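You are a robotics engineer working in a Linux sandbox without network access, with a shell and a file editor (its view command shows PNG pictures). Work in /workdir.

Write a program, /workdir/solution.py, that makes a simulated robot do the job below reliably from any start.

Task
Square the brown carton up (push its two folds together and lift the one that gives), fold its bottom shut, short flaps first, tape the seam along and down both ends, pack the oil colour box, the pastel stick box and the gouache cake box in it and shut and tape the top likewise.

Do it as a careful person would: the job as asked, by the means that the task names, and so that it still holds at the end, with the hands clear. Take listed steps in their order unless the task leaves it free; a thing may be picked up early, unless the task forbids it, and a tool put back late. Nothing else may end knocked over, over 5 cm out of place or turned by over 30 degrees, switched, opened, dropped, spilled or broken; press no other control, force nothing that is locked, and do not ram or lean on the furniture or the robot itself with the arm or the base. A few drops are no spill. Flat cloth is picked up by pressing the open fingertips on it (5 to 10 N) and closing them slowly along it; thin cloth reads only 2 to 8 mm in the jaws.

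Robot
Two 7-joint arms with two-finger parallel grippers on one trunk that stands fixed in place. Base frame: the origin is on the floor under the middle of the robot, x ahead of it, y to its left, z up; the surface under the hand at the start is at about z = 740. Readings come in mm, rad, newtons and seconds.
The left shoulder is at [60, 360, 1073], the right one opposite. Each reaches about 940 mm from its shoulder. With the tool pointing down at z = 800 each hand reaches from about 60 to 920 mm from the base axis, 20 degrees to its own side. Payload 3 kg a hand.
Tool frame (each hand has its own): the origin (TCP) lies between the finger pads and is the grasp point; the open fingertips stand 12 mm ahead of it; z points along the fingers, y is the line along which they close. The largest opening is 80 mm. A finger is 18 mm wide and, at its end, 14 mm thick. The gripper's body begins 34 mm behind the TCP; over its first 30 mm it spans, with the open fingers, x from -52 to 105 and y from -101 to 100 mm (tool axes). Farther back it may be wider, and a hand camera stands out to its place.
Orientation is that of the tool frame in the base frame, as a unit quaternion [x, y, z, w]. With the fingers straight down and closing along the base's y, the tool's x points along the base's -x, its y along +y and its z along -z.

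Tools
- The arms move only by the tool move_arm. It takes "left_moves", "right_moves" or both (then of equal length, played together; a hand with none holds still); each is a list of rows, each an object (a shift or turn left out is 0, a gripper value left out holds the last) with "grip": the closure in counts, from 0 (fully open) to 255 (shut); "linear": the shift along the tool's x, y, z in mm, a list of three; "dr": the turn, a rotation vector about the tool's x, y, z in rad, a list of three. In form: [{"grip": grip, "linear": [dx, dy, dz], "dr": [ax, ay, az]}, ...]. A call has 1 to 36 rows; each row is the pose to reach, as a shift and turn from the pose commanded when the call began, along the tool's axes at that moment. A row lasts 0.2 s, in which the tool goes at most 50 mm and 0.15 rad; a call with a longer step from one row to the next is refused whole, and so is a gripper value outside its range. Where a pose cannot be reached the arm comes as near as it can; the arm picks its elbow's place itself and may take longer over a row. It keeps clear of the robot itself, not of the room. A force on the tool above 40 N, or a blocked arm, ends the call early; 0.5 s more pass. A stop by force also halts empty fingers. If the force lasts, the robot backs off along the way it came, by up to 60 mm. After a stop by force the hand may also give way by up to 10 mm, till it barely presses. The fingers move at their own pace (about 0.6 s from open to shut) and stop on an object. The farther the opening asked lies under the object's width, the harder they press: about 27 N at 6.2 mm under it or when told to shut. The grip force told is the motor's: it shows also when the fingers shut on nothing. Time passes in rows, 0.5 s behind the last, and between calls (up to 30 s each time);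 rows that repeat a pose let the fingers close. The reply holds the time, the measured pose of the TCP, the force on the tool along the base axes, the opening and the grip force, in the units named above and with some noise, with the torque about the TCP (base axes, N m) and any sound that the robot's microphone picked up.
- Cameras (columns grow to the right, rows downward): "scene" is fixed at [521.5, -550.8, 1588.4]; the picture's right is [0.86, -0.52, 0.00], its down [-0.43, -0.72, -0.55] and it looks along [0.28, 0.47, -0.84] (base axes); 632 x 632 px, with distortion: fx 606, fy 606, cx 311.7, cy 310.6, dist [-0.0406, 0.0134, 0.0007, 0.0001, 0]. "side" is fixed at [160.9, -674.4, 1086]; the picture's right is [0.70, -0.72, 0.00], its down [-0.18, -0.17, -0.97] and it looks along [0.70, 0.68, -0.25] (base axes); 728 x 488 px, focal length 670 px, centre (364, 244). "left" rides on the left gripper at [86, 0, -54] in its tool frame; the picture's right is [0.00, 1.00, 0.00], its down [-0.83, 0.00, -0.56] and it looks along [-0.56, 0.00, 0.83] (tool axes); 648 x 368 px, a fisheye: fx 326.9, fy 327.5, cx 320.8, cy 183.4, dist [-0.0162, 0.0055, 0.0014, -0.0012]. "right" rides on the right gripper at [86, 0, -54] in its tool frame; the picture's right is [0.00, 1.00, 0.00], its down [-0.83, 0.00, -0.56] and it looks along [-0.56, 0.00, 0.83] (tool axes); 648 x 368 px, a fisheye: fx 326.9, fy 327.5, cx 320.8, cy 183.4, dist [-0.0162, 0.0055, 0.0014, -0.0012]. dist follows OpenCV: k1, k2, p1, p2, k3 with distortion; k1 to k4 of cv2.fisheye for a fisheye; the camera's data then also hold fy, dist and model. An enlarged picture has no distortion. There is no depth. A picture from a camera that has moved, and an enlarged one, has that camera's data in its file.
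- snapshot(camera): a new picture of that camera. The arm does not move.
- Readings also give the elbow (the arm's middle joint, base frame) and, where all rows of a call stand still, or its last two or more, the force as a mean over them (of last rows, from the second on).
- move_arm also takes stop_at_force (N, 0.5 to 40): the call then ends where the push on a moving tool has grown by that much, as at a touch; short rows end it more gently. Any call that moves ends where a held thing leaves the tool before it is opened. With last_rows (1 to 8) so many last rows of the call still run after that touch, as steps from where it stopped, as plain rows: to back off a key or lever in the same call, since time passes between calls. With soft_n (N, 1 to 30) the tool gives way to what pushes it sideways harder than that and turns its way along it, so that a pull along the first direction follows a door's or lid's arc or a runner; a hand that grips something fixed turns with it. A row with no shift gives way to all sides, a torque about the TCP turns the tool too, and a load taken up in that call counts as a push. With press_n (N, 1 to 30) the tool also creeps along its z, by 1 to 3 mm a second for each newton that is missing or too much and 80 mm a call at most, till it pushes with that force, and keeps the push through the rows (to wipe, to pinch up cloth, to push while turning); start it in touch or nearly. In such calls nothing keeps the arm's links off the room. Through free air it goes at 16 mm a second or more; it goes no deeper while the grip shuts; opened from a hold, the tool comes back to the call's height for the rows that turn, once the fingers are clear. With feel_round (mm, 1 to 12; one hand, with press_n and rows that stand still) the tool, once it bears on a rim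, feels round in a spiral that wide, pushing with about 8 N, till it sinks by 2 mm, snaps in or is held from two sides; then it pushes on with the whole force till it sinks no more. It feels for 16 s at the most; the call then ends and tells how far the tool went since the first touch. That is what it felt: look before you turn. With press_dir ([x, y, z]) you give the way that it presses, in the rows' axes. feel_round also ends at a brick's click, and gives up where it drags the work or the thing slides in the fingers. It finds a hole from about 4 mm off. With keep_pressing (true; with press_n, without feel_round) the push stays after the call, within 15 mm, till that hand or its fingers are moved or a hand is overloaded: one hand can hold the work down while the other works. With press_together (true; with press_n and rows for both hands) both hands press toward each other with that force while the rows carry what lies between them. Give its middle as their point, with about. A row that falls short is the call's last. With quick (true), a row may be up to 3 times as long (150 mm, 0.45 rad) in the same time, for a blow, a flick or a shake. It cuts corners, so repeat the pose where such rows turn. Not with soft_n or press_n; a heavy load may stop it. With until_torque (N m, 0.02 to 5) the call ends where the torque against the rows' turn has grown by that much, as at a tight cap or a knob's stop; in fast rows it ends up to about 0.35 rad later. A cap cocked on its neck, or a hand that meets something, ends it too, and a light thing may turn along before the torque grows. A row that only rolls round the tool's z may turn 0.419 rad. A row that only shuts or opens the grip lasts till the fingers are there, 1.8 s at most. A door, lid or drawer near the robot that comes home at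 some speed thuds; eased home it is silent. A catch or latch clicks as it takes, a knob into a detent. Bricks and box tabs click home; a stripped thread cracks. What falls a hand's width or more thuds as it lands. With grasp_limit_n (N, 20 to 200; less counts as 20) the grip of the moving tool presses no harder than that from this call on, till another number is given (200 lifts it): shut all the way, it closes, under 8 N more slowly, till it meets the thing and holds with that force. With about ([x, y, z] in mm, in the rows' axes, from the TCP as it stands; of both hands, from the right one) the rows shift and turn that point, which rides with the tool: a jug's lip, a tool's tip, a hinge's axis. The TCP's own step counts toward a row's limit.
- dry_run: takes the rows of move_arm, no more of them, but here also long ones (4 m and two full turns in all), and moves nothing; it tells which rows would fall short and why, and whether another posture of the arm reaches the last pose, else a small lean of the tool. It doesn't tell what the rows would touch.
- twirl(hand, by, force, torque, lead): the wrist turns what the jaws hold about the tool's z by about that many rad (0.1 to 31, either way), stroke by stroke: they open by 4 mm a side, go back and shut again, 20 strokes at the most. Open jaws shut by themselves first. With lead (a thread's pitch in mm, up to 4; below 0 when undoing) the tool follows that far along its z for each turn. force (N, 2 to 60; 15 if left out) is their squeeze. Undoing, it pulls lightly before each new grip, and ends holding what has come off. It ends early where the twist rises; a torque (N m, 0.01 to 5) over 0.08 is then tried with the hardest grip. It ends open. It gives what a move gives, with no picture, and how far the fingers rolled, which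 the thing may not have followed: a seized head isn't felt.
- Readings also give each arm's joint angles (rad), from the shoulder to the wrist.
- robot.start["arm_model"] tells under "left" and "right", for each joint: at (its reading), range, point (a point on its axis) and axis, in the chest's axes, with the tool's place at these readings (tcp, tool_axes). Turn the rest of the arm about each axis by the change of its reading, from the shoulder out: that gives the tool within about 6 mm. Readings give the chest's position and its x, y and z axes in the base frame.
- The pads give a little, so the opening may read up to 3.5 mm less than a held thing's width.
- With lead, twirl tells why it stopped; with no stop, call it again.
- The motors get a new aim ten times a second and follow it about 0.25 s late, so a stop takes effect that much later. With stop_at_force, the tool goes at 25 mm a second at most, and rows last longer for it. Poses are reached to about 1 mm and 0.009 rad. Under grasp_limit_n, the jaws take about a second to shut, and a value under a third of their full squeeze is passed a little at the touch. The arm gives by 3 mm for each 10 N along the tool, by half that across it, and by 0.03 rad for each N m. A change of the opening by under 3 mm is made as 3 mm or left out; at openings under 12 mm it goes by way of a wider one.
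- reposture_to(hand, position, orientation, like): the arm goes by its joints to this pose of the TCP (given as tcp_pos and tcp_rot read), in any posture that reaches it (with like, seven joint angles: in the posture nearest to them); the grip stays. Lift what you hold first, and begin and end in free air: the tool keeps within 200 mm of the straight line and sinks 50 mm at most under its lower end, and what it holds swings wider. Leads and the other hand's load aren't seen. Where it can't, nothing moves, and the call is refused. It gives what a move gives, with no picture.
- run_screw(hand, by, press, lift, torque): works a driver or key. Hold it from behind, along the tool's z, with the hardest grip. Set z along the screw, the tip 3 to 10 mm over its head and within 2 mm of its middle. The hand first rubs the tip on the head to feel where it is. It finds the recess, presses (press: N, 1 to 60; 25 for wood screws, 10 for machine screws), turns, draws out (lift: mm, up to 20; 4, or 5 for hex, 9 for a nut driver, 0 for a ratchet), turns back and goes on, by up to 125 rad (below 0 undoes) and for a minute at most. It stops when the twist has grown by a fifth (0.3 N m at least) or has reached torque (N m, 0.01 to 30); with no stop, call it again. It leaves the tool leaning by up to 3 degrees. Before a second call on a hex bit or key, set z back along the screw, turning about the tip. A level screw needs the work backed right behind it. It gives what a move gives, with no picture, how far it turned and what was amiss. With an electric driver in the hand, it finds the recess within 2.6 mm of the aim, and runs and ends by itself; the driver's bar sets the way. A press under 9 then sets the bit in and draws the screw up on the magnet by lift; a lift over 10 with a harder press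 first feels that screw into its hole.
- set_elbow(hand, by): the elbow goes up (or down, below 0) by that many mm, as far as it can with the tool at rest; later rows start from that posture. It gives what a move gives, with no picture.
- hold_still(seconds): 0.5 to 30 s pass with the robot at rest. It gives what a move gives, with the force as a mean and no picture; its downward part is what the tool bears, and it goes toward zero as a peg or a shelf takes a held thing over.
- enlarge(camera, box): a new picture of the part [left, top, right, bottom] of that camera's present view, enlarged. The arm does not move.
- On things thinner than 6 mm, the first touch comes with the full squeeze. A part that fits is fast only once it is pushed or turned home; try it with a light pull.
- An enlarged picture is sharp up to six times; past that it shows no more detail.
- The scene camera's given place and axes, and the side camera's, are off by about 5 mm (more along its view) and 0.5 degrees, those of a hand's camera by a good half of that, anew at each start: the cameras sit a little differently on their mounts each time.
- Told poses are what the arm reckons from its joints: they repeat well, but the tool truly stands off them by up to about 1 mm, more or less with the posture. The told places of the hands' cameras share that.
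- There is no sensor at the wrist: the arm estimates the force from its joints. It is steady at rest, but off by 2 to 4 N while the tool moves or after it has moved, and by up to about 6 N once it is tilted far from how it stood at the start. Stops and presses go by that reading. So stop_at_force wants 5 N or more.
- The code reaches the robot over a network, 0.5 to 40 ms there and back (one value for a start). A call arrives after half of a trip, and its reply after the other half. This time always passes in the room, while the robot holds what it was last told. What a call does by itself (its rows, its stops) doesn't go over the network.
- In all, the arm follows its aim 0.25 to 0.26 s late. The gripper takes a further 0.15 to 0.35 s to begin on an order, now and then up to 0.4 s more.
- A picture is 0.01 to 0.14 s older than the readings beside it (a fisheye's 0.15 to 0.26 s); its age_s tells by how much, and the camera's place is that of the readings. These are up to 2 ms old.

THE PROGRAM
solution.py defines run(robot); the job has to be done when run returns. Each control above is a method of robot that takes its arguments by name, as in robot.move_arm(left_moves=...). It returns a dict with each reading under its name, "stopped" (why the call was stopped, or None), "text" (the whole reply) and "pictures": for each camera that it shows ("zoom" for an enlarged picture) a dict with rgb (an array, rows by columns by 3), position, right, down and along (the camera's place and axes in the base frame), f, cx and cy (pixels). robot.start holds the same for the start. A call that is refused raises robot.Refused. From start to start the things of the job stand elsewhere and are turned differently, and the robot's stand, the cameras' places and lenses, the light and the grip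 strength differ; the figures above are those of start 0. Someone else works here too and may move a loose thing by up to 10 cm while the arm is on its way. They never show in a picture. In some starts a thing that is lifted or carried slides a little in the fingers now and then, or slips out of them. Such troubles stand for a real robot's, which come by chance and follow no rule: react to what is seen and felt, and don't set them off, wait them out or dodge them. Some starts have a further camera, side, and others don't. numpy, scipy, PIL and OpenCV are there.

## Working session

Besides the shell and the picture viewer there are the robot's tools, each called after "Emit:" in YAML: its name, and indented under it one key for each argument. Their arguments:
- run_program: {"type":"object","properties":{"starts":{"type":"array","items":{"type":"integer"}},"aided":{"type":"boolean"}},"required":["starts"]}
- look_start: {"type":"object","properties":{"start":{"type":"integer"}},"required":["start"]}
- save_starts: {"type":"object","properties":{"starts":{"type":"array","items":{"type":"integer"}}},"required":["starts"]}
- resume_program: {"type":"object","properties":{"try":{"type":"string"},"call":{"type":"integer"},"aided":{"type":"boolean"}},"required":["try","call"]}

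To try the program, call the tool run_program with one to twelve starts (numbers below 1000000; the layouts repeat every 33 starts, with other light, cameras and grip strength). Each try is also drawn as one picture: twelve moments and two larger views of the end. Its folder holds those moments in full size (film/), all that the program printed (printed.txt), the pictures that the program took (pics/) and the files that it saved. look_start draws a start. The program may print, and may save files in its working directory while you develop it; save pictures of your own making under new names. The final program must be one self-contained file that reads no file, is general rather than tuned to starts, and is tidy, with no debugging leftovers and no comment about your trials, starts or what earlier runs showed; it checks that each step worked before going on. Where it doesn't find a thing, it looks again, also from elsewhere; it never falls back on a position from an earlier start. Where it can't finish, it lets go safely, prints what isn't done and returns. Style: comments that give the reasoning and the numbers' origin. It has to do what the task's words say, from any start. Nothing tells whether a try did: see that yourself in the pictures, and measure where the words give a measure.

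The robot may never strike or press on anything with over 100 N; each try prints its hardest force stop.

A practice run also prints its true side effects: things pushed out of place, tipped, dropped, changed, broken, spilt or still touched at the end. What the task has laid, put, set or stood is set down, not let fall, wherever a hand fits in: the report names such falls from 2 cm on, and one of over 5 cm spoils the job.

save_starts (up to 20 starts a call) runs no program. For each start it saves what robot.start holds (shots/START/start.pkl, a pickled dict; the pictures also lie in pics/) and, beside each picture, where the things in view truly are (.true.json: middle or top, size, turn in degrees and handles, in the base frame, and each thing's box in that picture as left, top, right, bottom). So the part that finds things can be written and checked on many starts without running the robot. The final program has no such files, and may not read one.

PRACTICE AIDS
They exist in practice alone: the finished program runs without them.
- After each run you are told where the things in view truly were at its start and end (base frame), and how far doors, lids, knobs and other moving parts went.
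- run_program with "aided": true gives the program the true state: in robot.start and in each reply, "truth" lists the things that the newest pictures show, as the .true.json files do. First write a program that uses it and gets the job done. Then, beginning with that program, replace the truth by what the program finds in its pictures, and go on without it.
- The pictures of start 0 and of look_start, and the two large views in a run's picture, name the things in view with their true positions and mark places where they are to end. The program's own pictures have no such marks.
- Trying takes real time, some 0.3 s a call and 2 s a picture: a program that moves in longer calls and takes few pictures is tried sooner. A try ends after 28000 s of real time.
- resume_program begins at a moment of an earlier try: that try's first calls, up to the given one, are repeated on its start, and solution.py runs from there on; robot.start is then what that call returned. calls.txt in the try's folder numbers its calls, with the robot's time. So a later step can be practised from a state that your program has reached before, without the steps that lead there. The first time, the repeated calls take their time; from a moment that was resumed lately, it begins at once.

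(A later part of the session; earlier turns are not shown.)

Emit:
run_program:
  starts: [263,253,255,304,306,311]
  aided: true

```text
start 263: the program ran to its end; ended at 1511 s after 800 calls; force stops 0; side effects: none; picture: runs/082_start263/film.png
truly, at the start (base frame, mm): brown carton middle [612.0, -112.0, 742.0], turned -97.0 degrees; oil colour box middle [552.0, 205.0, 755.0], turned -77.0 degrees; brown carton inside top [570.0, -107.0, 818.0], turned -97.0 degrees; pastel stick box middle [641.0, 96.0, 753.0], turned -90.0 degrees; gouache cake box middle [676.0, 244.0, 751.0], turned -163.0 degrees; brown carton back bottom flap middle [507.0, -250.0, 751.0], turned to 0.0 degrees (shut 90.0, open 0.0); brown carton back wall middle [593.0, -261.0, 751.0], turned to 178.0 degrees (shut 90.0, open 0.0); brown carton right bottom flap middle [506.0, -285.0, 744.0], turned to -0.0 degrees (shut 90.0, open 0.0); brown carton back top flap middle [678.0, -272.0, 751.0], turned to 0.0 degrees (shut 90.0, open 0.0); brown carton front bottom flap middle [526.0, -101.0, 742.0], turned to 0.0 degrees (shut 90.0, open 0.0); brown carton left bottom flap middle [535.0, -67.0, 748.0], turned to 0.0 degrees (shut 90.0, open 0.0); brown carton left wall middle [616.0, -77.0, 748.0], turned to 2.0 degrees (shut 90.0, open 0.0); brown carton front top flap middle [698.0, -123.0, 742.0], turned to 0.0 degrees (shut 90.0, open 0.0); brown carton left top flap middle [698.0, -88.0, 748.0], turned to 0.0 degrees (shut 90.0, open 0.0); red tape gun middle [654.0, -466.0, 769.0], turned 10.0 degrees
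truly, at the end (base frame, mm): brown carton middle [634.0, 55.0, 864.0], turned 174.0 degrees; oil colour box middle [537.0, 254.0, 755.0], turned 0.0 degrees; brown carton inside top [626.0, -21.0, 906.0], turned 174.0 degrees; pastel stick box middle [657.0, 354.0, 753.0], turned 0.0 degrees; gouache cake box middle [677.0, 254.0, 751.0], turned -180.0 degrees; brown carton back bottom flap middle [614.0, -67.0, 935.0], turned to 53.0 degrees (shut 90.0, open 0.0); brown carton back wall middle [611.0, -97.0, 864.0], turned to 92.5 degrees (shut 90.0, open 0.0); brown carton right bottom flap middle [549.0, -14.0, 909.0], turned to 88.7 degrees (shut 90.0, open 0.0); red tape gun middle [648.0, -465.0, 769.0], turned 9.0 degrees; brown carton left bottom flap middle [696.0, -27.0, 909.0], turned to 88.7 degrees (shut 90.0, open 0.0); brown carton right wall middle [511.0, -9.0, 864.0], turned to 87.5 degrees (shut 90.0, open 0.0); brown carton back top flap middle [611.0, -96.0, 778.0], turned to 0.7 degrees (shut 90.0, open 0.0); brown carton front bottom flap middle [631.0, 25.0, 935.0], turned to 52.9 degrees (shut 90.0, open 0.0); brown carton left wall middle [734.0, -33.0, 864.0], turned to 87.5 degrees (shut 90.0, open 0.0)
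truly, parts that move: brown carton back bottom flap turns from 90 (shut) to 0 (open) degrees: 0 at the start, -2 to 90.3 on the way, 53 at the end; brown carton back wall turns from 90 (shut) to 0 (open) degrees: 178 at the start, 46.8 to 178 on the way, 92.5 at the end; brown carton right bottom flap turns from 90 (shut) to 0 (open) degrees: -0 at the start, -0 to 120.1 on the way, 88.7 at the end; brown carton back top flap turns from 90 (shut) to 0 (open) degrees: 0 at the start, -1.5 to 2.3 on the way, 0.7 at the end; brown carton front bottom flap turns from 90 (shut) to 0 (open) degrees: 0 at the start, -5.3 to 90.3 on the way, 52.9 at the end; brown carton left bottom flap turns from 90 (shut) to 0 (open) degrees: 0 at the start, 0 to 117.7 on the way, 88.7 at the end; brown carton left wall turns from 90 (shut) to 0 (open) degrees: 2 at the start, 2 to 133.2 on the way, 87.5 at the end; brown carton front top flap turns from 90 (shut) to 0 (open) degrees: 0 at the start, -0.1 to 1.8 on the way, 0.7 at the end
recovered at 499
recovered at 852
recovered at 1021
recovered at 1332
recovered at 1510

start 253: the program ran to its end; ended at 1104 s after 640 calls; force stops 0; side effects: none; picture: runs/082_start253/film.png
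truly, at the start (base frame, mm): brown carton middle [662.0, -112.0, 742.0], turned -105.0 degrees; oil colour box middle [590.0, 133.0, 755.0], turned -66.0 degrees; brown carton inside top [621.0, -102.0, 818.0], turned -105.0 degrees; pastel stick box middle [707.0, 162.0, 753.0], turned -57.0 degrees; gouache cake box middle [832.0, 183.0, 751.0], turned -77.0 degrees; brown carton back bottom flap middle [540.0, -236.0, 751.0], turned to 0.0 degrees (shut 90.0, open 0.0); brown carton right bottom flap middle [535.0, -270.0, 744.0], turned to -0.0 degrees (shut 90.0, open 0.0); brown carton front bottom flap middle [578.0, -91.0, 742.0], turned to 0.0 degrees (shut 90.0, open 0.0); brown carton back wall middle [624.0, -257.0, 751.0], turned to 178.0 degrees (shut 90.0, open 0.0); brown carton left bottom flap middle [591.0, -58.0, 748.0], turned to 0.0 degrees (shut 90.0, open 0.0); brown carton right wall middle [615.0, -292.0, 744.0], turned to 2.0 degrees (shut 90.0, open 0.0); brown carton left wall middle [670.0, -78.0, 748.0], turned to 2.0 degrees (shut 90.0, open 0.0); brown carton back top flap middle [707.0, -279.0, 751.0], turned to 0.0 degrees (shut 90.0, open 0.0); brown carton right top flap middle [694.0, -312.0, 744.0], turned to -0.0 degrees (shut 90.0, open 0.0); brown carton front top flap middle [745.0, -134.0, 742.0], turned to 0.0 degrees (shut 90.0, open 0.0); brown carton left top flap middle [750.0, -99.0, 748.0], turned to 0.0 degrees (shut 90.0, open 0.0)
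truly, at the end (base frame, mm): brown carton middle [635.0, 55.0, 864.0], turned 174.0 degrees; oil colour box middle [587.0, 255.0, 755.0], turned 0.0 degrees; brown carton inside top [627.0, -21.0, 906.0], turned 174.0 degrees; pastel stick box middle [728.0, 254.0, 753.0], turned 0.0 degrees; gouache cake box middle [588.0, 357.0, 751.0], turned 1.0 degrees; brown carton back bottom flap middle [615.0, -66.0, 935.0], turned to 53.0 degrees (shut 90.0, open 0.0); brown carton back wall middle [612.0, -97.0, 864.0], turned to 92.5 degrees (shut 90.0, open 0.0); red tape gun middle [701.0, -468.0, 769.0], turned 8.0 degrees; brown carton left bottom flap middle [697.0, -27.0, 909.0], turned to 88.8 degrees (shut 90.0, open 0.0); brown carton right bottom flap middle [550.0, -14.0, 909.0], turned to 88.8 degrees (shut 90.0, open 0.0); brown carton front bottom flap middle [632.0, 25.0, 935.0], turned to 52.9 degrees (shut 90.0, open 0.0); brown carton back top flap middle [612.0, -96.0, 778.0], turned to 1.4 degrees (shut 90.0, open 0.0); brown carton left wall middle [735.0, -33.0, 864.0], turned to 87.5 degrees (shut 90.0, open 0.0); brown carton right wall middle [513.0, -9.0, 864.0], turned to 87.5 degrees (shut 90.0, open 0.0)
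truly, parts that move: brown carton back bottom flap turns from 90 (shut) to 0 (open) degrees: 0 at the start, -1.9 to 90.3 on the way, 53 at the end; brown carton right bottom flap turns from 90 (shut) to 0 (open) degrees: -0 at the start, -0 to 120.6 on the way, 88.8 at the end; brown carton front bottom flap turns from 90 (shut) to 0 (open) degrees: 0 at the start, -4.6 to 90.3 on the way, 52.9 at the end; brown carton back wall turns from 90 (shut) to 0 (open) degrees: 178 at the start, 47.5 to 178 on the way, 92.5 at the end; brown carton left bottom flap turns from 90 (shut) to 0 (open) degrees: 0 at the start, 0 to 115.6 on the way, 88.8 at the end; brown carton right wall turns from 90 (shut) to 0 (open) degrees: 2 at the start, 2 to 132.5 on the way, 87.5 at the end; brown carton left wall turns from 90 (shut) to 0 (open) degrees: 2 at the start, 2 to 132.5 on the way, 87.5 at the end; brown carton back top flap turns from 90 (shut) to 0 (open) degrees: 0 at the start, -0.2 to 2.4 on the way, 1.4 at the end
recovered at 536
recovered at 748
recovered at 886
recovered at 1013
recovered at 1104

start 255: the program ran to its end; ended at 1390 s after 776 calls; force stops 0; side effects: none; picture: runs/082_start255/film.png
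truly, at the start (base frame, mm): brown carton middle [725.0, -235.0, 742.0], turned -90.0 degrees; oil colour box middle [628.0, 60.0, 755.0], turned -39.0 degrees; brown carton inside top [683.0, -235.0, 818.0], turned -90.0 degrees; pastel stick box middle [605.0, -68.0, 753.0], turned -94.0 degrees; gouache cake box middle [826.0, 48.0, 751.0], turned 85.0 degrees; brown carton back bottom flap middle [639.0, -385.0, 751.0], turned to 0.0 degrees (shut 90.0, open 0.0); brown carton right bottom flap middle [642.0, -420.0, 744.0], turned to -0.0 degrees (shut 90.0, open 0.0); brown carton front bottom flap middle [639.0, -235.0, 742.0], turned to 0.0 degrees (shut 90.0, open 0.0); brown carton back wall middle [725.0, -385.0, 751.0], turned to 178.0 degrees (shut 90.0, open 0.0); brown carton left bottom flap middle [643.0, -200.0, 748.0], turned to 0.0 degrees (shut 90.0, open 0.0); brown carton right wall middle [725.0, -420.0, 744.0], turned to 2.0 degrees (shut 90.0, open 0.0); brown carton left wall middle [725.0, -200.0, 748.0], turned to 2.0 degrees (shut 90.0, open 0.0); brown carton back top flap middle [811.0, -385.0, 751.0], turned to 0.0 degrees (shut 90.0, open 0.0); brown carton right top flap middle [807.0, -420.0, 744.0], turned to -0.0 degrees (shut 90.0, open 0.0); brown carton front top flap middle [811.0, -235.0, 742.0], turned to 0.0 degrees (shut 90.0, open 0.0); brown carton left top flap middle [807.0, -200.0, 748.0], turned to 0.0 degrees (shut 90.0, open 0.0)
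truly, at the end (base frame, mm): brown carton middle [678.0, 25.0, 864.0], turned 174.0 degrees; oil colour box middle [637.0, 255.0, 755.0], turned 0.0 degrees; brown carton inside top [670.0, -51.0, 906.0], turned 174.0 degrees; pastel stick box middle [782.0, 254.0, 753.0], turned -180.0 degrees; gouache cake box middle [641.0, 355.0, 751.0], turned 0.0 degrees; brown carton back bottom flap middle [659.0, -97.0, 935.0], turned to 52.7 degrees (shut 90.0, open 0.0); brown carton front bottom flap middle [675.0, -5.0, 935.0], turned to 52.7 degrees (shut 90.0, open 0.0); brown carton right bottom flap middle [594.0, -45.0, 909.0], turned to 88.7 degrees (shut 90.0, open 0.0); brown carton back wall middle [656.0, -127.0, 864.0], turned to 92.5 degrees (shut 90.0, open 0.0); brown carton left bottom flap middle [740.0, -57.0, 909.0], turned to 88.7 degrees (shut 90.0, open 0.0); brown carton right wall middle [556.0, -39.0, 864.0], turned to 87.5 degrees (shut 90.0, open 0.0); brown carton left wall middle [778.0, -63.0, 864.0], turned to 87.5 degrees (shut 90.0, open 0.0); brown carton back top flap middle [656.0, -126.0, 778.0], turned to 0.9 degrees (shut 90.0, open 0.0); brown carton front top flap middle [678.0, 24.0, 778.0], turned to 1.1 degrees (shut 90.0, open 0.0); brown carton right top flap middle [556.0, -39.0, 782.0], turned to 0.0 degrees (shut 90.0, open 0.0); brown carton left top flap middle [778.0, -63.0, 782.0], turned to 0.0 degrees (shut 90.0, open 0.0)
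truly, parts that move: brown carton back bottom flap turns from 90 (shut) to 0 (open) degrees: 0 at the start, -1.9 to 90.3 on the way, 52.7 at the end; brown carton right bottom flap turns from 90 (shut) to 0 (open) degrees: -0 at the start, -0 to 117 on the way, 88.7 at the end; brown carton front bottom flap turns from 90 (shut) to 0 (open) degrees: 0 at the start, -9.1 to 90.3 on the way, 52.7 at the end; brown carton back wall turns from 90 (shut) to 0 (open) degrees: 178 at the start, 46.6 to 178 on the way, 92.5 at the end; brown carton left bottom flap turns from 90 (shut) to 0 (open) degrees: 0 at the start, 0 to 117.6 on the way, 88.7 at the end; brown carton right wall turns from 90 (shut) to 0 (open) degrees: 2 at the start, 2 to 133.4 on the way, 87.5 at the end; brown carton left wall turns from 90 (shut) to 0 (open) degrees: 2 at the start, 2 to 133.4 on the way, 87.5 at the end; brown carton back top flap turns from 90 (shut) to 0 (open) degrees: 0 at the start, -0.7 to 2.2 on the way, 0.9 at the end
recovery: a pose was out of reach
recovered at 554
recovered at 728
recovered at 902
recovered at 1073
recovered at 1368

start 304: the program ran to its end; ended at 1132 s after 632 calls; force stops 0; side effects: none; picture: runs/082_start304/film.png
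truly, at the start (base frame, mm): brown carton middle [652.0, -186.0, 742.0], turned -86.0 degrees; oil colour box middle [529.0, 72.0, 755.0], turned 93.0 degrees; brown carton inside top [610.0, -189.0, 818.0], turned -86.0 degrees; pastel stick box middle [651.0, -5.0, 753.0], turned 14.0 degrees; gouache cake box middle [826.0, -15.0, 751.0], turned -111.0 degrees; brown carton back bottom flap middle [576.0, -342.0, 751.0], turned to 0.0 degrees (shut 90.0, open 0.0); brown carton right bottom flap middle [582.0, -376.0, 744.0], turned to -0.0 degrees (shut 90.0, open 0.0); brown carton front bottom flap middle [566.0, -192.0, 742.0], turned to 0.0 degrees (shut 90.0, open 0.0); brown carton left bottom flap middle [567.0, -157.0, 748.0], turned to 0.0 degrees (shut 90.0, open 0.0); brown carton back wall middle [662.0, -336.0, 751.0], turned to 178.0 degrees (shut 90.0, open 0.0); brown carton left wall middle [649.0, -151.0, 748.0], turned to 2.0 degrees (shut 90.0, open 0.0); brown carton right wall middle [664.0, -371.0, 744.0], turned to 2.0 degrees (shut 90.0, open 0.0); brown carton left top flap middle [732.0, -146.0, 748.0], turned to 0.0 degrees (shut 90.0, open 0.0); brown carton back top flap middle [748.0, -330.0, 751.0], turned to 0.0 degrees (shut 90.0, open 0.0); brown carton right top flap middle [746.0, -365.0, 744.0], turned to -0.0 degrees (shut 90.0, open 0.0); brown carton front top flap middle [738.0, -180.0, 742.0], turned to 0.0 degrees (shut 90.0, open 0.0)
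truly, at the end (base frame, mm): brown carton middle [640.0, 55.0, 864.0], turned 174.0 degrees; oil colour box middle [534.0, 254.0, 755.0], turned 180.0 degrees; brown carton inside top [632.0, -21.0, 906.0], turned 174.0 degrees; pastel stick box middle [658.0, 255.0, 753.0], turned 0.0 degrees; gouache cake box middle [778.0, 256.0, 751.0], turned 180.0 degrees; red tape gun middle [652.0, -589.0, 769.0], turned 1.0 degrees; brown carton front bottom flap middle [637.0, 25.0, 935.0], turned to 52.9 degrees (shut 90.0, open 0.0); brown carton back bottom flap middle [621.0, -66.0, 935.0], turned to 52.9 degrees (shut 90.0, open 0.0); brown carton back wall middle [618.0, -97.0, 864.0], turned to 92.5 degrees (shut 90.0, open 0.0); brown carton right bottom flap middle [555.0, -15.0, 909.0], turned to 88.8 degrees (shut 90.0, open 0.0)
truly, parts that move: brown carton back bottom flap turns from 90 (shut) to 0 (open) degrees: 0 at the start, -1.9 to 90.3 on the way, 52.9 at the end; brown carton right bottom flap turns from 90 (shut) to 0 (open) degrees: -0 at the start, -0 to 119.8 on the way, 88.8 at the end; brown carton front bottom flap turns from 90 (shut) to 0 (open) degrees: 0 at the start, -4.9 to 90.3 on the way, 52.9 at the end; brown carton left bottom flap turns from 90 (shut) to 0 (open) degrees: 0 at the start, 0 to 116.1 on the way, 88.7 at the end; brown carton back wall turns from 90 (shut) to 0 (open) degrees: 178 at the start, 47 to 178 on the way, 92.5 at the end; brown carton left wall turns from 90 (shut) to 0 (open) degrees: 2 at the start, 2 to 133 on the way, 87.5 at the end; brown carton right wall turns from 90 (shut) to 0 (open) degrees: 2 at the start, 2 to 133 on the way, 87.5 at the end; brown carton left top flap turns from 90 (shut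) to 0 (open) degrees: 0 at the start, 0 to 0 on the way, -0 at the end
recovered at 473
recovered at 676
recovered at 846
recovered at 1049
recovered at 1132

start 306: the program ran to its end; ended at 1510 s after 832 calls; force stops 0; side effects: none; picture: runs/082_start306/film.png
truly, at the start (base frame, mm): brown carton middle [647.0, -77.0, 742.0], turned -79.0 degrees; oil colour box middle [620.0, 182.0, 755.0], turned -82.0 degrees; brown carton inside top [606.0, -85.0, 818.0], turned -79.0 degrees; pastel stick box middle [747.0, 116.0, 753.0], turned 11.0 degrees; gouache cake box middle [897.0, 79.0, 751.0], turned -66.0 degrees; brown carton back bottom flap middle [592.0, -241.0, 751.0], turned to 0.0 degrees (shut 90.0, open 0.0); brown carton right bottom flap middle [603.0, -274.0, 744.0], turned to -0.0 degrees (shut 90.0, open 0.0); brown carton back wall middle [677.0, -224.0, 751.0], turned to 178.0 degrees (shut 90.0, open 0.0); brown carton right wall middle [684.0, -258.0, 744.0], turned to 2.0 degrees (shut 90.0, open 0.0); brown carton back top flap middle [762.0, -207.0, 751.0], turned to 0.0 degrees (shut 90.0, open 0.0); brown carton right top flap middle [765.0, -242.0, 744.0], turned to -0.0 degrees (shut 90.0, open 0.0); brown carton front bottom flap middle [563.0, -94.0, 742.0], turned to 0.0 degrees (shut 90.0, open 0.0); brown carton left bottom flap middle [560.0, -58.0, 748.0], turned to 0.0 degrees (shut 90.0, open 0.0); brown carton left wall middle [640.0, -42.0, 748.0], turned to 2.0 degrees (shut 90.0, open 0.0); brown carton front top flap middle [732.0, -60.0, 742.0], turned to 0.0 degrees (shut 90.0, open 0.0); brown carton left top flap middle [721.0, -26.0, 748.0], turned to 0.0 degrees (shut 90.0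, open 0.0)
truly, at the end (base frame, mm): brown carton middle [687.0, 24.0, 864.0], turned 174.0 degrees; oil colour box middle [637.0, 255.0, 755.0], turned 0.0 degrees; brown carton inside top [678.0, -53.0, 906.0], turned 174.0 degrees; pastel stick box middle [777.0, 255.0, 753.0], turned 0.0 degrees; gouache cake box middle [761.0, 356.0, 751.0], turned 0.0 degrees; brown carton back bottom flap middle [667.0, -98.0, 935.0], turned to 52.9 degrees (shut 90.0, open 0.0); brown carton back wall middle [664.0, -129.0, 864.0], turned to 92.5 degrees (shut 90.0, open 0.0); brown carton right bottom flap middle [602.0, -46.0, 909.0], turned to 88.7 degrees (shut 90.0, open 0.0); brown carton left bottom flap middle [749.0, -59.0, 909.0], turned to 88.7 degrees (shut 90.0, open 0.0); brown carton front bottom flap middle [683.0, -7.0, 935.0], turned to 52.9 degrees (shut 90.0, open 0.0); brown carton back top flap middle [664.0, -128.0, 778.0], turned to 0.8 degrees (shut 90.0, open 0.0); brown carton right wall middle [564.0, -41.0, 864.0], turned to 87.5 degrees (shut 90.0, open 0.0); brown carton left wall middle [787.0, -65.0, 864.0], turned to 87.5 degrees (shut 90.0, open 0.0); red tape gun middle [744.0, -512.0, 769.0], turned 0.0 degrees; brown carton right top flap middle [564.0, -40.0, 782.0], turned to 0.0 degrees (shut 90.0, open 0.0); brown carton left top flap middle [787.0, -65.0, 782.0], turned to 0.0 degrees (shut 90.0, open 0.0)
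truly, parts that move: brown carton back bottom flap turns from 90 (shut) to 0 (open) degrees: 0 at the start, -8.7 to 90.3 on the way, 52.9 at the end; brown carton right bottom flap turns from 90 (shut) to 0 (open) degrees: -0 at the start, -0 to 119.7 on the way, 88.7 at the end; brown carton back wall turns from 90 (shut) to 0 (open) degrees: 178 at the start, 47.5 to 178 on the way, 92.5 at the end; brown carton right wall turns from 90 (shut) to 0 (open) degrees: 2 at the start, 2 to 132.5 on the way, 87.5 at the end; brown carton back top flap turns from 90 (shut) to 0 (open) degrees: 0 at the start, -0.6 to 2.1 on the way, 0.8 at the end; brown carton right top flap turns from 90 (shut) to 0 (open) degrees: -0 at the start, -0 to -0 on the way, 0 at the end; brown carton front bottom flap turns from 90 (shut) to 0 (open) degrees: 0 at the start, -22.3 to 90.3 on the way, 52.9 at the end; brown carton left bottom flap turns from 90 (shut) to 0 (open) degrees: 0 at the start, 0 to 113.6 on the way, 88.7 at the end
recovered at 562
recovered at 889
recovered at 1122
recovered at 1343
recovered at 1510

start 311: the program ran to its end; ended at 1305 s after 712 calls; force stops 0; side effects: none; picture: runs/082_start311/film.png
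truly, at the start (base frame, mm): brown carton middle [712.0, -216.0, 742.0], turned -86.0 degrees; oil colour box middle [726.0, 108.0, 755.0], turned -153.0 degrees; brown carton inside top [670.0, -219.0, 818.0], turned -86.0 degrees; pastel stick box middle [736.0, -27.0, 753.0], turned -96.0 degrees; gouache cake box middle [878.0, -162.0, 751.0], turned 97.0 degrees; brown carton back bottom flap middle [637.0, -372.0, 751.0], turned to 0.0 degrees (shut 90.0, open 0.0); brown carton right bottom flap middle [644.0, -407.0, 744.0], turned to -0.0 degrees (shut 90.0, open 0.0); brown carton front bottom flap middle [626.0, -222.0, 742.0], turned to 0.0 degrees (shut 90.0, open 0.0); brown carton back wall middle [723.0, -365.0, 751.0], turned to 178.0 degrees (shut 90.0, open 0.0); brown carton left bottom flap middle [628.0, -187.0, 748.0], turned to 0.0 degrees (shut 90.0, open 0.0); brown carton right wall middle [726.0, -401.0, 744.0], turned to 2.0 degrees (shut 90.0, open 0.0); brown carton left wall middle [710.0, -181.0, 748.0], turned to 2.0 degrees (shut 90.0, open 0.0); brown carton back top flap middle [809.0, -359.0, 751.0], turned to 0.0 degrees (shut 90.0, open 0.0); brown carton right top flap middle [808.0, -395.0, 744.0], turned to -0.0 degrees (shut 90.0, open 0.0); brown carton front top flap middle [799.0, -210.0, 742.0], turned to 0.0 degrees (shut 90.0, open 0.0); brown carton left top flap middle [792.0, -175.0, 748.0], turned to 0.0 degrees (shut 90.0, open 0.0)
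truly, at the end (base frame, mm): brown carton middle [685.0, 24.0, 864.0], turned 174.0 degrees; oil colour box middle [637.0, 255.0, 755.0], turned -180.0 degrees; brown carton inside top [677.0, -52.0, 906.0], turned 174.0 degrees; pastel stick box middle [777.0, 255.0, 753.0], turned -180.0 degrees; gouache cake box middle [636.0, 356.0, 751.0], turned 180.0 degrees; brown carton back bottom flap middle [666.0, -98.0, 935.0], turned to 52.8 degrees (shut 90.0, open 0.0); brown carton front bottom flap middle [682.0, -6.0, 935.0], turned to 52.7 degrees (shut 90.0, open 0.0); brown carton right bottom flap middle [600.0, -46.0, 909.0], turned to 88.8 degrees (shut 90.0, open 0.0); brown carton back wall middle [662.0, -128.0, 864.0], turned to 92.6 degrees (shut 90.0, open 0.0); brown carton left bottom flap middle [747.0, -58.0, 909.0], turned to 88.8 degrees (shut 90.0, open 0.0); brown carton right wall middle [563.0, -40.0, 864.0], turned to 87.4 degrees (shut 90.0, open 0.0); brown carton left wall middle [785.0, -64.0, 864.0], turned to 87.4 degrees (shut 90.0, open 0.0); brown carton back top flap middle [662.0, -127.0, 778.0], turned to 1.1 degrees (shut 90.0, open 0.0); brown carton front top flap middle [685.0, 23.0, 778.0], turned to 1.2 degrees (shut 90.0, open 0.0); brown carton right top flap middle [563.0, -40.0, 782.0], turned to -0.0 degrees (shut 90.0, open 0.0); brown carton left top flap middle [785.0, -64.0, 782.0], turned to 0.0 degrees (shut 90.0, open 0.0)
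truly, parts that move: brown carton back bottom flap turns from 90 (shut) to 0 (open) degrees: 0 at the start, -1.9 to 90.3 on the way, 52.8 at the end; brown carton right bottom flap turns from 90 (shut) to 0 (open) degrees: -0 at the start, -0 to 119.1 on the way, 88.8 at the end; brown carton front bottom flap turns from 90 (shut) to 0 (open) degrees: 0 at the start, -7.6 to 90.3 on the way, 52.7 at the end; brown carton back wall turns from 90 (shut) to 0 (open) degrees: 178 at the start, 46.8 to 178 on the way, 92.6 at the end; brown carton left bottom flap turns from 90 (shut) to 0 (open) degrees: 0 at the start, 0 to 116.1 on the way, 88.8 at the end; brown carton right wall turns from 90 (shut) to 0 (open) degrees: 2 at the start, 2 to 133.2 on the way, 87.4 at the end; brown carton left wall turns from 90 (shut) to 0 (open) degrees: 2 at the start, 2 to 133.2 on the way, 87.4 at the end; brown carton back top flap turns from 90 (shut) to 0 (open) degrees: 0 at the start, -0.5 to 2.6 on the way, 1.1 at the end
recovered at 514
recovery: a pose was out of reach
recovered at 753
recovered at 913
recovered at 1032
recovery: a pose was out of reach
recovered at 1282
```

```bash
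cd /workdir; mkdir -p tmp/src_082 && cp src/*.py tmp/src_082/; wc -l src/*.py; cat dev/m
```

```text
   283 src/a_base.py
   124 src/b_eyes.py
   506 src/b_sight.py
   883 src/c_steps.py
    22 src/d_run.py
    32 src/y_run.py
    99 src/z_dev.py
  1949 total
#!/bin/bash
# m [stop stage] [experiment file] : aided build
cd /workdir/src; cat a_base.py b_sight.py b_eyes.py c_steps.py d_run.py z_dev.py y_run.py ${2:+../$2} | sed "s/^STOP = None/STOP = '${1:-}'/" > ../solution.py; python3 -m py_compile ../solution.py
```

```bash
cd /workdir; cat src/a_base.py
```

```text
"""Erect a flat carton, tape its bottom, pack three paint boxes, tape its top.

Lengths are in mm, angles in degrees, forces in N; poses are (position, rotation matrix) in the base frame.
"""
from contextlib import suppress
from dataclasses import dataclass, field

import cv2
import numpy as np
from scipy.optimize import minimize
from scipy.spatial.transform import Rotation

# ---------------------------------------------------------------- the things and the robot

TABLE = 740.0                      # height of the bench, from the task's description

# The carton. Creases lie in the middle of the card, so they are a card's thickness wider than the inside.
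CARD = 3.6
LENGTH, WIDTH = 220.0, 150.0       # walls from crease to crease
END, SIDE = 111.6, 76.6            # from the middle to the hinges of the short and of the long flaps
FLAP = 75.0
WALL = 96.0                        # height of the long walls
SHORT_DROP = 4.0                   # the short flaps are hinged a card's thickness lower, to lie under the long ones
FLAT_SIZE = (2 * FLAP + WALL, LENGTH + WIDTH)
RIM_UPRIGHT = TABLE + CARD / 2 + WALL        # long flaps' hinges, with the carton on its shut bottom
RIM_INVERTED = TABLE + FLAP + 1.0 + WALL     # and with it standing on its open top flaps

# The boxes, lowest of the pile first: length, width, height.
BOXES = {'oil colour box': (125.0, 52.0, 30.0), 'pastel stick box': (95.0, 50.0, 26.0),
         'gouache cake box': (110.0, 44.0, 22.0)}

# The tape gun in its own axes: origin in the middle of its outline, x to the nose, z across its flat sides.
GUN_LEVEL = TABLE + 29.0                     # its middle plane when it lies on its side
GUN_GRIP = np.array([-39.0, -17.5, 0.0])     # at the front end of the handle, which ends at -27
GUN_BUTT = np.array([-138.0, -17.5, 0.0])    # at its rear end, where the hand clears the roll however it lies
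GUN_ROLL = np.array([34.0, 10.0, 25.0])      # the middle of the roll's upper side
GUN_ROLLER = np.array([140.5, -51.0, 0.0])
ROLLER_RADIUS = 12.0

TIP = 12.5                         # fingertips ahead of the TCP
FINGER = 9.0                       # half a finger's width
OUTWARD = {'left': 1, 'right': -1}
SHOULDER = {'left': np.array([60.0, 360.0, 1073.0]), 'right': np.array([60.0, -360.0, 1073.0])}
HANDS = ('left', 'right')
DOWN = np.diag([-1.0, 1.0, -1.0])  # fingers down, closing along y, camera on the robot's side
UP = np.array([0.0, 0.0, 1.0])


class Trouble(Exception):
    """A step did not go as planned."""


class Slipped(Trouble):
    """What the fingers held has left them."""


class OutOfReach(Trouble):
    """An arm came to the end of a joint's range."""


# ---------------------------------------------------------------- geometry

def vec(*values):
    return np.array(values, float)


def unit(v):
    return np.asarray(v, float) / np.linalg.norm(v)


def cos_sin(angle):
    return np.cos(np.radians(angle)), np.sin(np.radians(angle))


def rot(axis, angle):
    return Rotation.from_euler(axis, angle, degrees=True).as_matrix()


def wrap(angle, around=0.0, period=360.0):
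    return (angle - around + period / 2) % period - period / 2 + around


def bearing(v):
    return np.degrees(np.arctan2(v[1], v[0]))


def pointing_down(yaw, lean=0.0):
    """Fingers down, turned by yaw; a positive lean raises the camera's side, a negative one lowers it."""
    return rot('z', yaw) @ rot('y', lean) @ DOWN


def in_reach(hand, position, rotation):
    """Whether the wrist's centre, 210 behind the TCP and 88 toward the arm, stays 10 short of the stretched arm."""
    wrist = position - 210 * rotation[:, 2] - SHOULDER[hand]
    along = wrist @ rotation[:, 2]
    return np.hypot(along, np.sqrt(wrist @ wrist - along ** 2) - 88) < 705


@dataclass
class Place:
    """A point and a turn about the vertical: the axes in which a step's moves are laid out."""
    origin: np.ndarray
    yaw: float

    @property
    def turn(self):
        return rot('z', self.yaw)

    def at(self, x, y, z=0.0):
        return self.origin + self.turn @ vec(x, y, z)

    def pose(self, position, rotation):
        return self.at(*position), self.turn @ rotation

    def local(self, points):
        return (points - self.origin) @ self.turn

    def is_near(self, other, distance, angle):
        return np.linalg.norm((self.origin - other.origin)[:2]) < distance and abs(wrap(self.yaw - other.yaw)) < angle


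@dataclass
class Standing(Place):
    """The carton on end: origin in the middle of its upper rim, x along the seam and away from the robot."""
    skew: float = 0.0                                                # by how much it is out of square
    flaps: np.ndarray = field(default_factory=lambda: np.zeros(4))   # near, far, right, left; 0 upright, 90 shut


# ---------------------------------------------------------------- the arms

def counts(opening):
    return int(round(255 * (1 - np.clip(opening, 0, 80) / 80)))


class Arms:
    """Moves the hands along poses given in the base frame, and keeps the last readings."""

    def __init__(self, robot):
        self.robot = robot
        self.last = robot.start
        self.aim = {hand: self.pose(hand) for hand in HANDS}     # rows count from the pose last commanded
        self.holding = dict.fromkeys(HANDS)
        self.heard = ''

    def pose(self, hand):
        return (np.array(self.last[hand + '_tcp_pos'], float),
                Rotation.from_quat(self.last[hand + '_tcp_rot']).as_matrix())

    def force(self, hand):
        return np.array(self.last[hand + '_contact_force'], float)

    def opening(self, hand):
        return self.last[hand + '_opening']

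    def _call(self, method, **arguments):
        self.last = getattr(self.robot, method)(**arguments)
        self.heard += ' '.join(line for line in self.last['text'].split('\n') if line.startswith('heard'))

    def _steps(self, ways, step, turn):
        """Cuts the hands' ways into rows, so that both reach each of their way points together."""
        here = {hand: self.aim[hand] for hand in ways}
        steps = []
        for points in zip(*ways.values()):
            legs = {}
            for hand, (position, rotation) in zip(ways, points):
                p, r = here[hand]
                here[hand] = (p if position is None else position, r if rotation is None else rotation)
                legs[hand] = (p, here[hand][0] - p, r, Rotation.from_matrix(here[hand][1] @ r.T).as_rotvec())
            n = max(max(np.linalg.norm(shift) / step, np.degrees(np.linalg.norm(spin)) / turn)
                    for _, shift, _, spin in legs.values())
            n = max(1, int(np.ceil(n)))
            steps += [{hand: (p + shift * i / n, Rotation.from_rotvec(spin * i / n).as_matrix() @ r)
                       for hand, (p, shift, r, spin) in legs.items()} for i in range(1, n + 1)]
        return steps

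    def _row(self, hand, pose, opening):
        p, r = self.aim[hand]
        row = {'linear': (r.T @ (pose[0] - p)).tolist(), 'dr': Rotation.from_matrix(r.T @ pose[1]).as_rotvec().tolist()}
        return row if opening is None else {**row, 'grip': counts(opening)}

    def move(self, ways, step=45.0, turn=8.0, opening=None, until_force=None):
        """Plays {hand: [(position, rotation), ...]}, at most step mm and turn degrees a row; None keeps what is.

        With until_force it tells whether a touch ended the move; any other stop raises Trouble.
        """
        steps = self._steps(ways, step, turn)
        options = {} if until_force is None else {'stop_at_force': until_force}
        restarts = 0
        while steps:
            batch = steps[:36]
            rows = {hand + '_moves': [self._row(hand, s[hand], opening) for s in batch] for hand in ways}
            self._call('move_arm', **rows, **options)
            stopped = self.last['stopped'] or ''
            if not stopped and 'out of reach' not in self.last['text']:
                self.aim.update(batch[-1])
                steps = steps[36:]
                continue
            self.aim.update({hand: self.pose(hand) for hand in ways})
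            if 'left the tool' in stopped:
                hand = 'left' if 'left hand' in stopped else 'right'
                if self.holding[hand] or restarts > 3:
                    self.holding[hand] = None
                    raise Slipped(f'something slipped from the {hand} hand')
                # Shut fingers that push card count as holding it, and stop when it parts from them: just go on.
                restarts += 1
                gaps = [sum(np.linalg.norm(s[hand][0] - self.aim[hand][0]) for hand in ways) for s in batch]
                rest = steps[int(np.argmin(gaps)):]
                steps = self._steps({hand: [s[hand] for s in rest] for hand in ways}, step, turn)
            elif stopped and until_force is not None:
                return True
            else:
                raise Trouble(stopped) if stopped else OutOfReach('a pose was out of reach')
        return False

    def go(self, hand, *way, **options):
        return self.move({hand: way}, **options)

    def both(self, pose, *stations, **options):
        """Moves both hands through pose(hand, *station) for each station."""
        return self.move({hand: [pose(hand, *station) for station in stations] for hand in HANDS}, **options)

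    def shift(self, hand, by, **options):
        return self.go(hand, (self.aim[hand][0] + by, None), **options)

    def trim(self, *hands):
        """In free air, takes the readings for the aim, so that the arm's small lag is not carried into fine work."""
        self.aim.update({hand: self.pose(hand) for hand in hands})

    def grip(self, hand, opening, limit=200):
        """A limit on the force stays, and slows the fingers, until it is lifted by 200."""
        self._call('move_arm', **{hand + '_moves': [{'grip': counts(opening)}]}, grasp_limit_n=limit)

    def rest(self, seconds=0.5):
        self._call('hold_still', seconds=seconds)

    def yaw(self, hand):
        """The yaw of a hand that points down, counted on past 180 as its last joint has it."""
        position, rotation = self.aim[hand]
        by_joint = OUTWARD[hand] * np.degrees(self.last[hand + '_joint angles'][6]) + bearing(position - SHOULDER[hand])
        return wrap(bearing(rotation[:, 1]) - 90, by_joint)

    def swing(self, hand, position, yaw, lean=0.0):
        """The way to a downward pose that turns the hand the way round that its last joint allows."""
        p0, r0 = self.aim[hand]
        yaw0, lean0 = self.yaw(hand), np.degrees(np.arcsin(r0[2, 0]))
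        yaw = wrap(yaw, bearing(position - SHOULDER[hand]) - 45 * OUTWARD[hand])     # the joint runs from -209 to 119
        return [(p0 + (position - p0) * k, pointing_down(yaw0 + (yaw - yaw0) * k, lean0 + (lean - lean0) * k))
                for k in (1 / 3, 2 / 3, 1)]

    def travel(self, hand, position, yaw, lean=0.0, **options):
        self.travel_together({hand: (position, yaw, lean)}, **options)

    def travel_together(self, goals, **options):
        """Through free air to {hand: (position, yaw, lean)}, or to where a stretched arm ends just short of that."""
        for afresh in (False, True):
            if afresh:
                self.park(*goals)
            with suppress(OutOfReach):
                self.move({hand: self.swing(hand, *goal) for hand, goal in goals.items()}, **options)
            # With the upper arm upright, joints 1 and 3 are in line and may wind themselves up against each other.
            if all(Place(self.aim[hand][0], self.yaw(hand)).is_near(Place(position, yaw), 25, 10)
                   and abs(self.aim[hand][0][2] - position[2]) < 25
                   and (afresh or abs(self.last[hand + '_joint angles'][2]) < 1.9)
                   for hand, (position, yaw, _) in goals.items()):
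                return
        raise OutOfReach('a pose was out of reach')

    def park(self, *hands):
        """Up and aside, and into the plain elbow-up posture, from which every step's poses are well in range."""
        for hand in hands:
            side = OUTWARD[hand]
            home, yaw = vec(500, side * 380, 1100), -side * 45
            p = self.aim[hand][0]
            # What is left undone here by a joint at its end, the change of posture makes up for.
            with suppress(OutOfReach):
                self.go(hand, (vec(p[0], p[1], max(p[2], 1000)), None))
            with suppress(OutOfReach):
                self.go(hand, *self.swing(hand, home, yaw), opening=None if self.holding[hand] else 80)
            if np.linalg.norm(self.aim[hand][0] - home) > 1 or abs(self.last[hand + '_joint angles'][2]) > 0.4:
                self._call('reposture_to', hand=hand, position=home.tolist(),
                           orientation=Rotation.from_matrix(pointing_down(yaw)).as_quat().tolist(),
                           like=[0.0, -0.2, 0.0, 2.2, 0.0, 1.1, -np.pi / 4])
                self.trim(hand)
```

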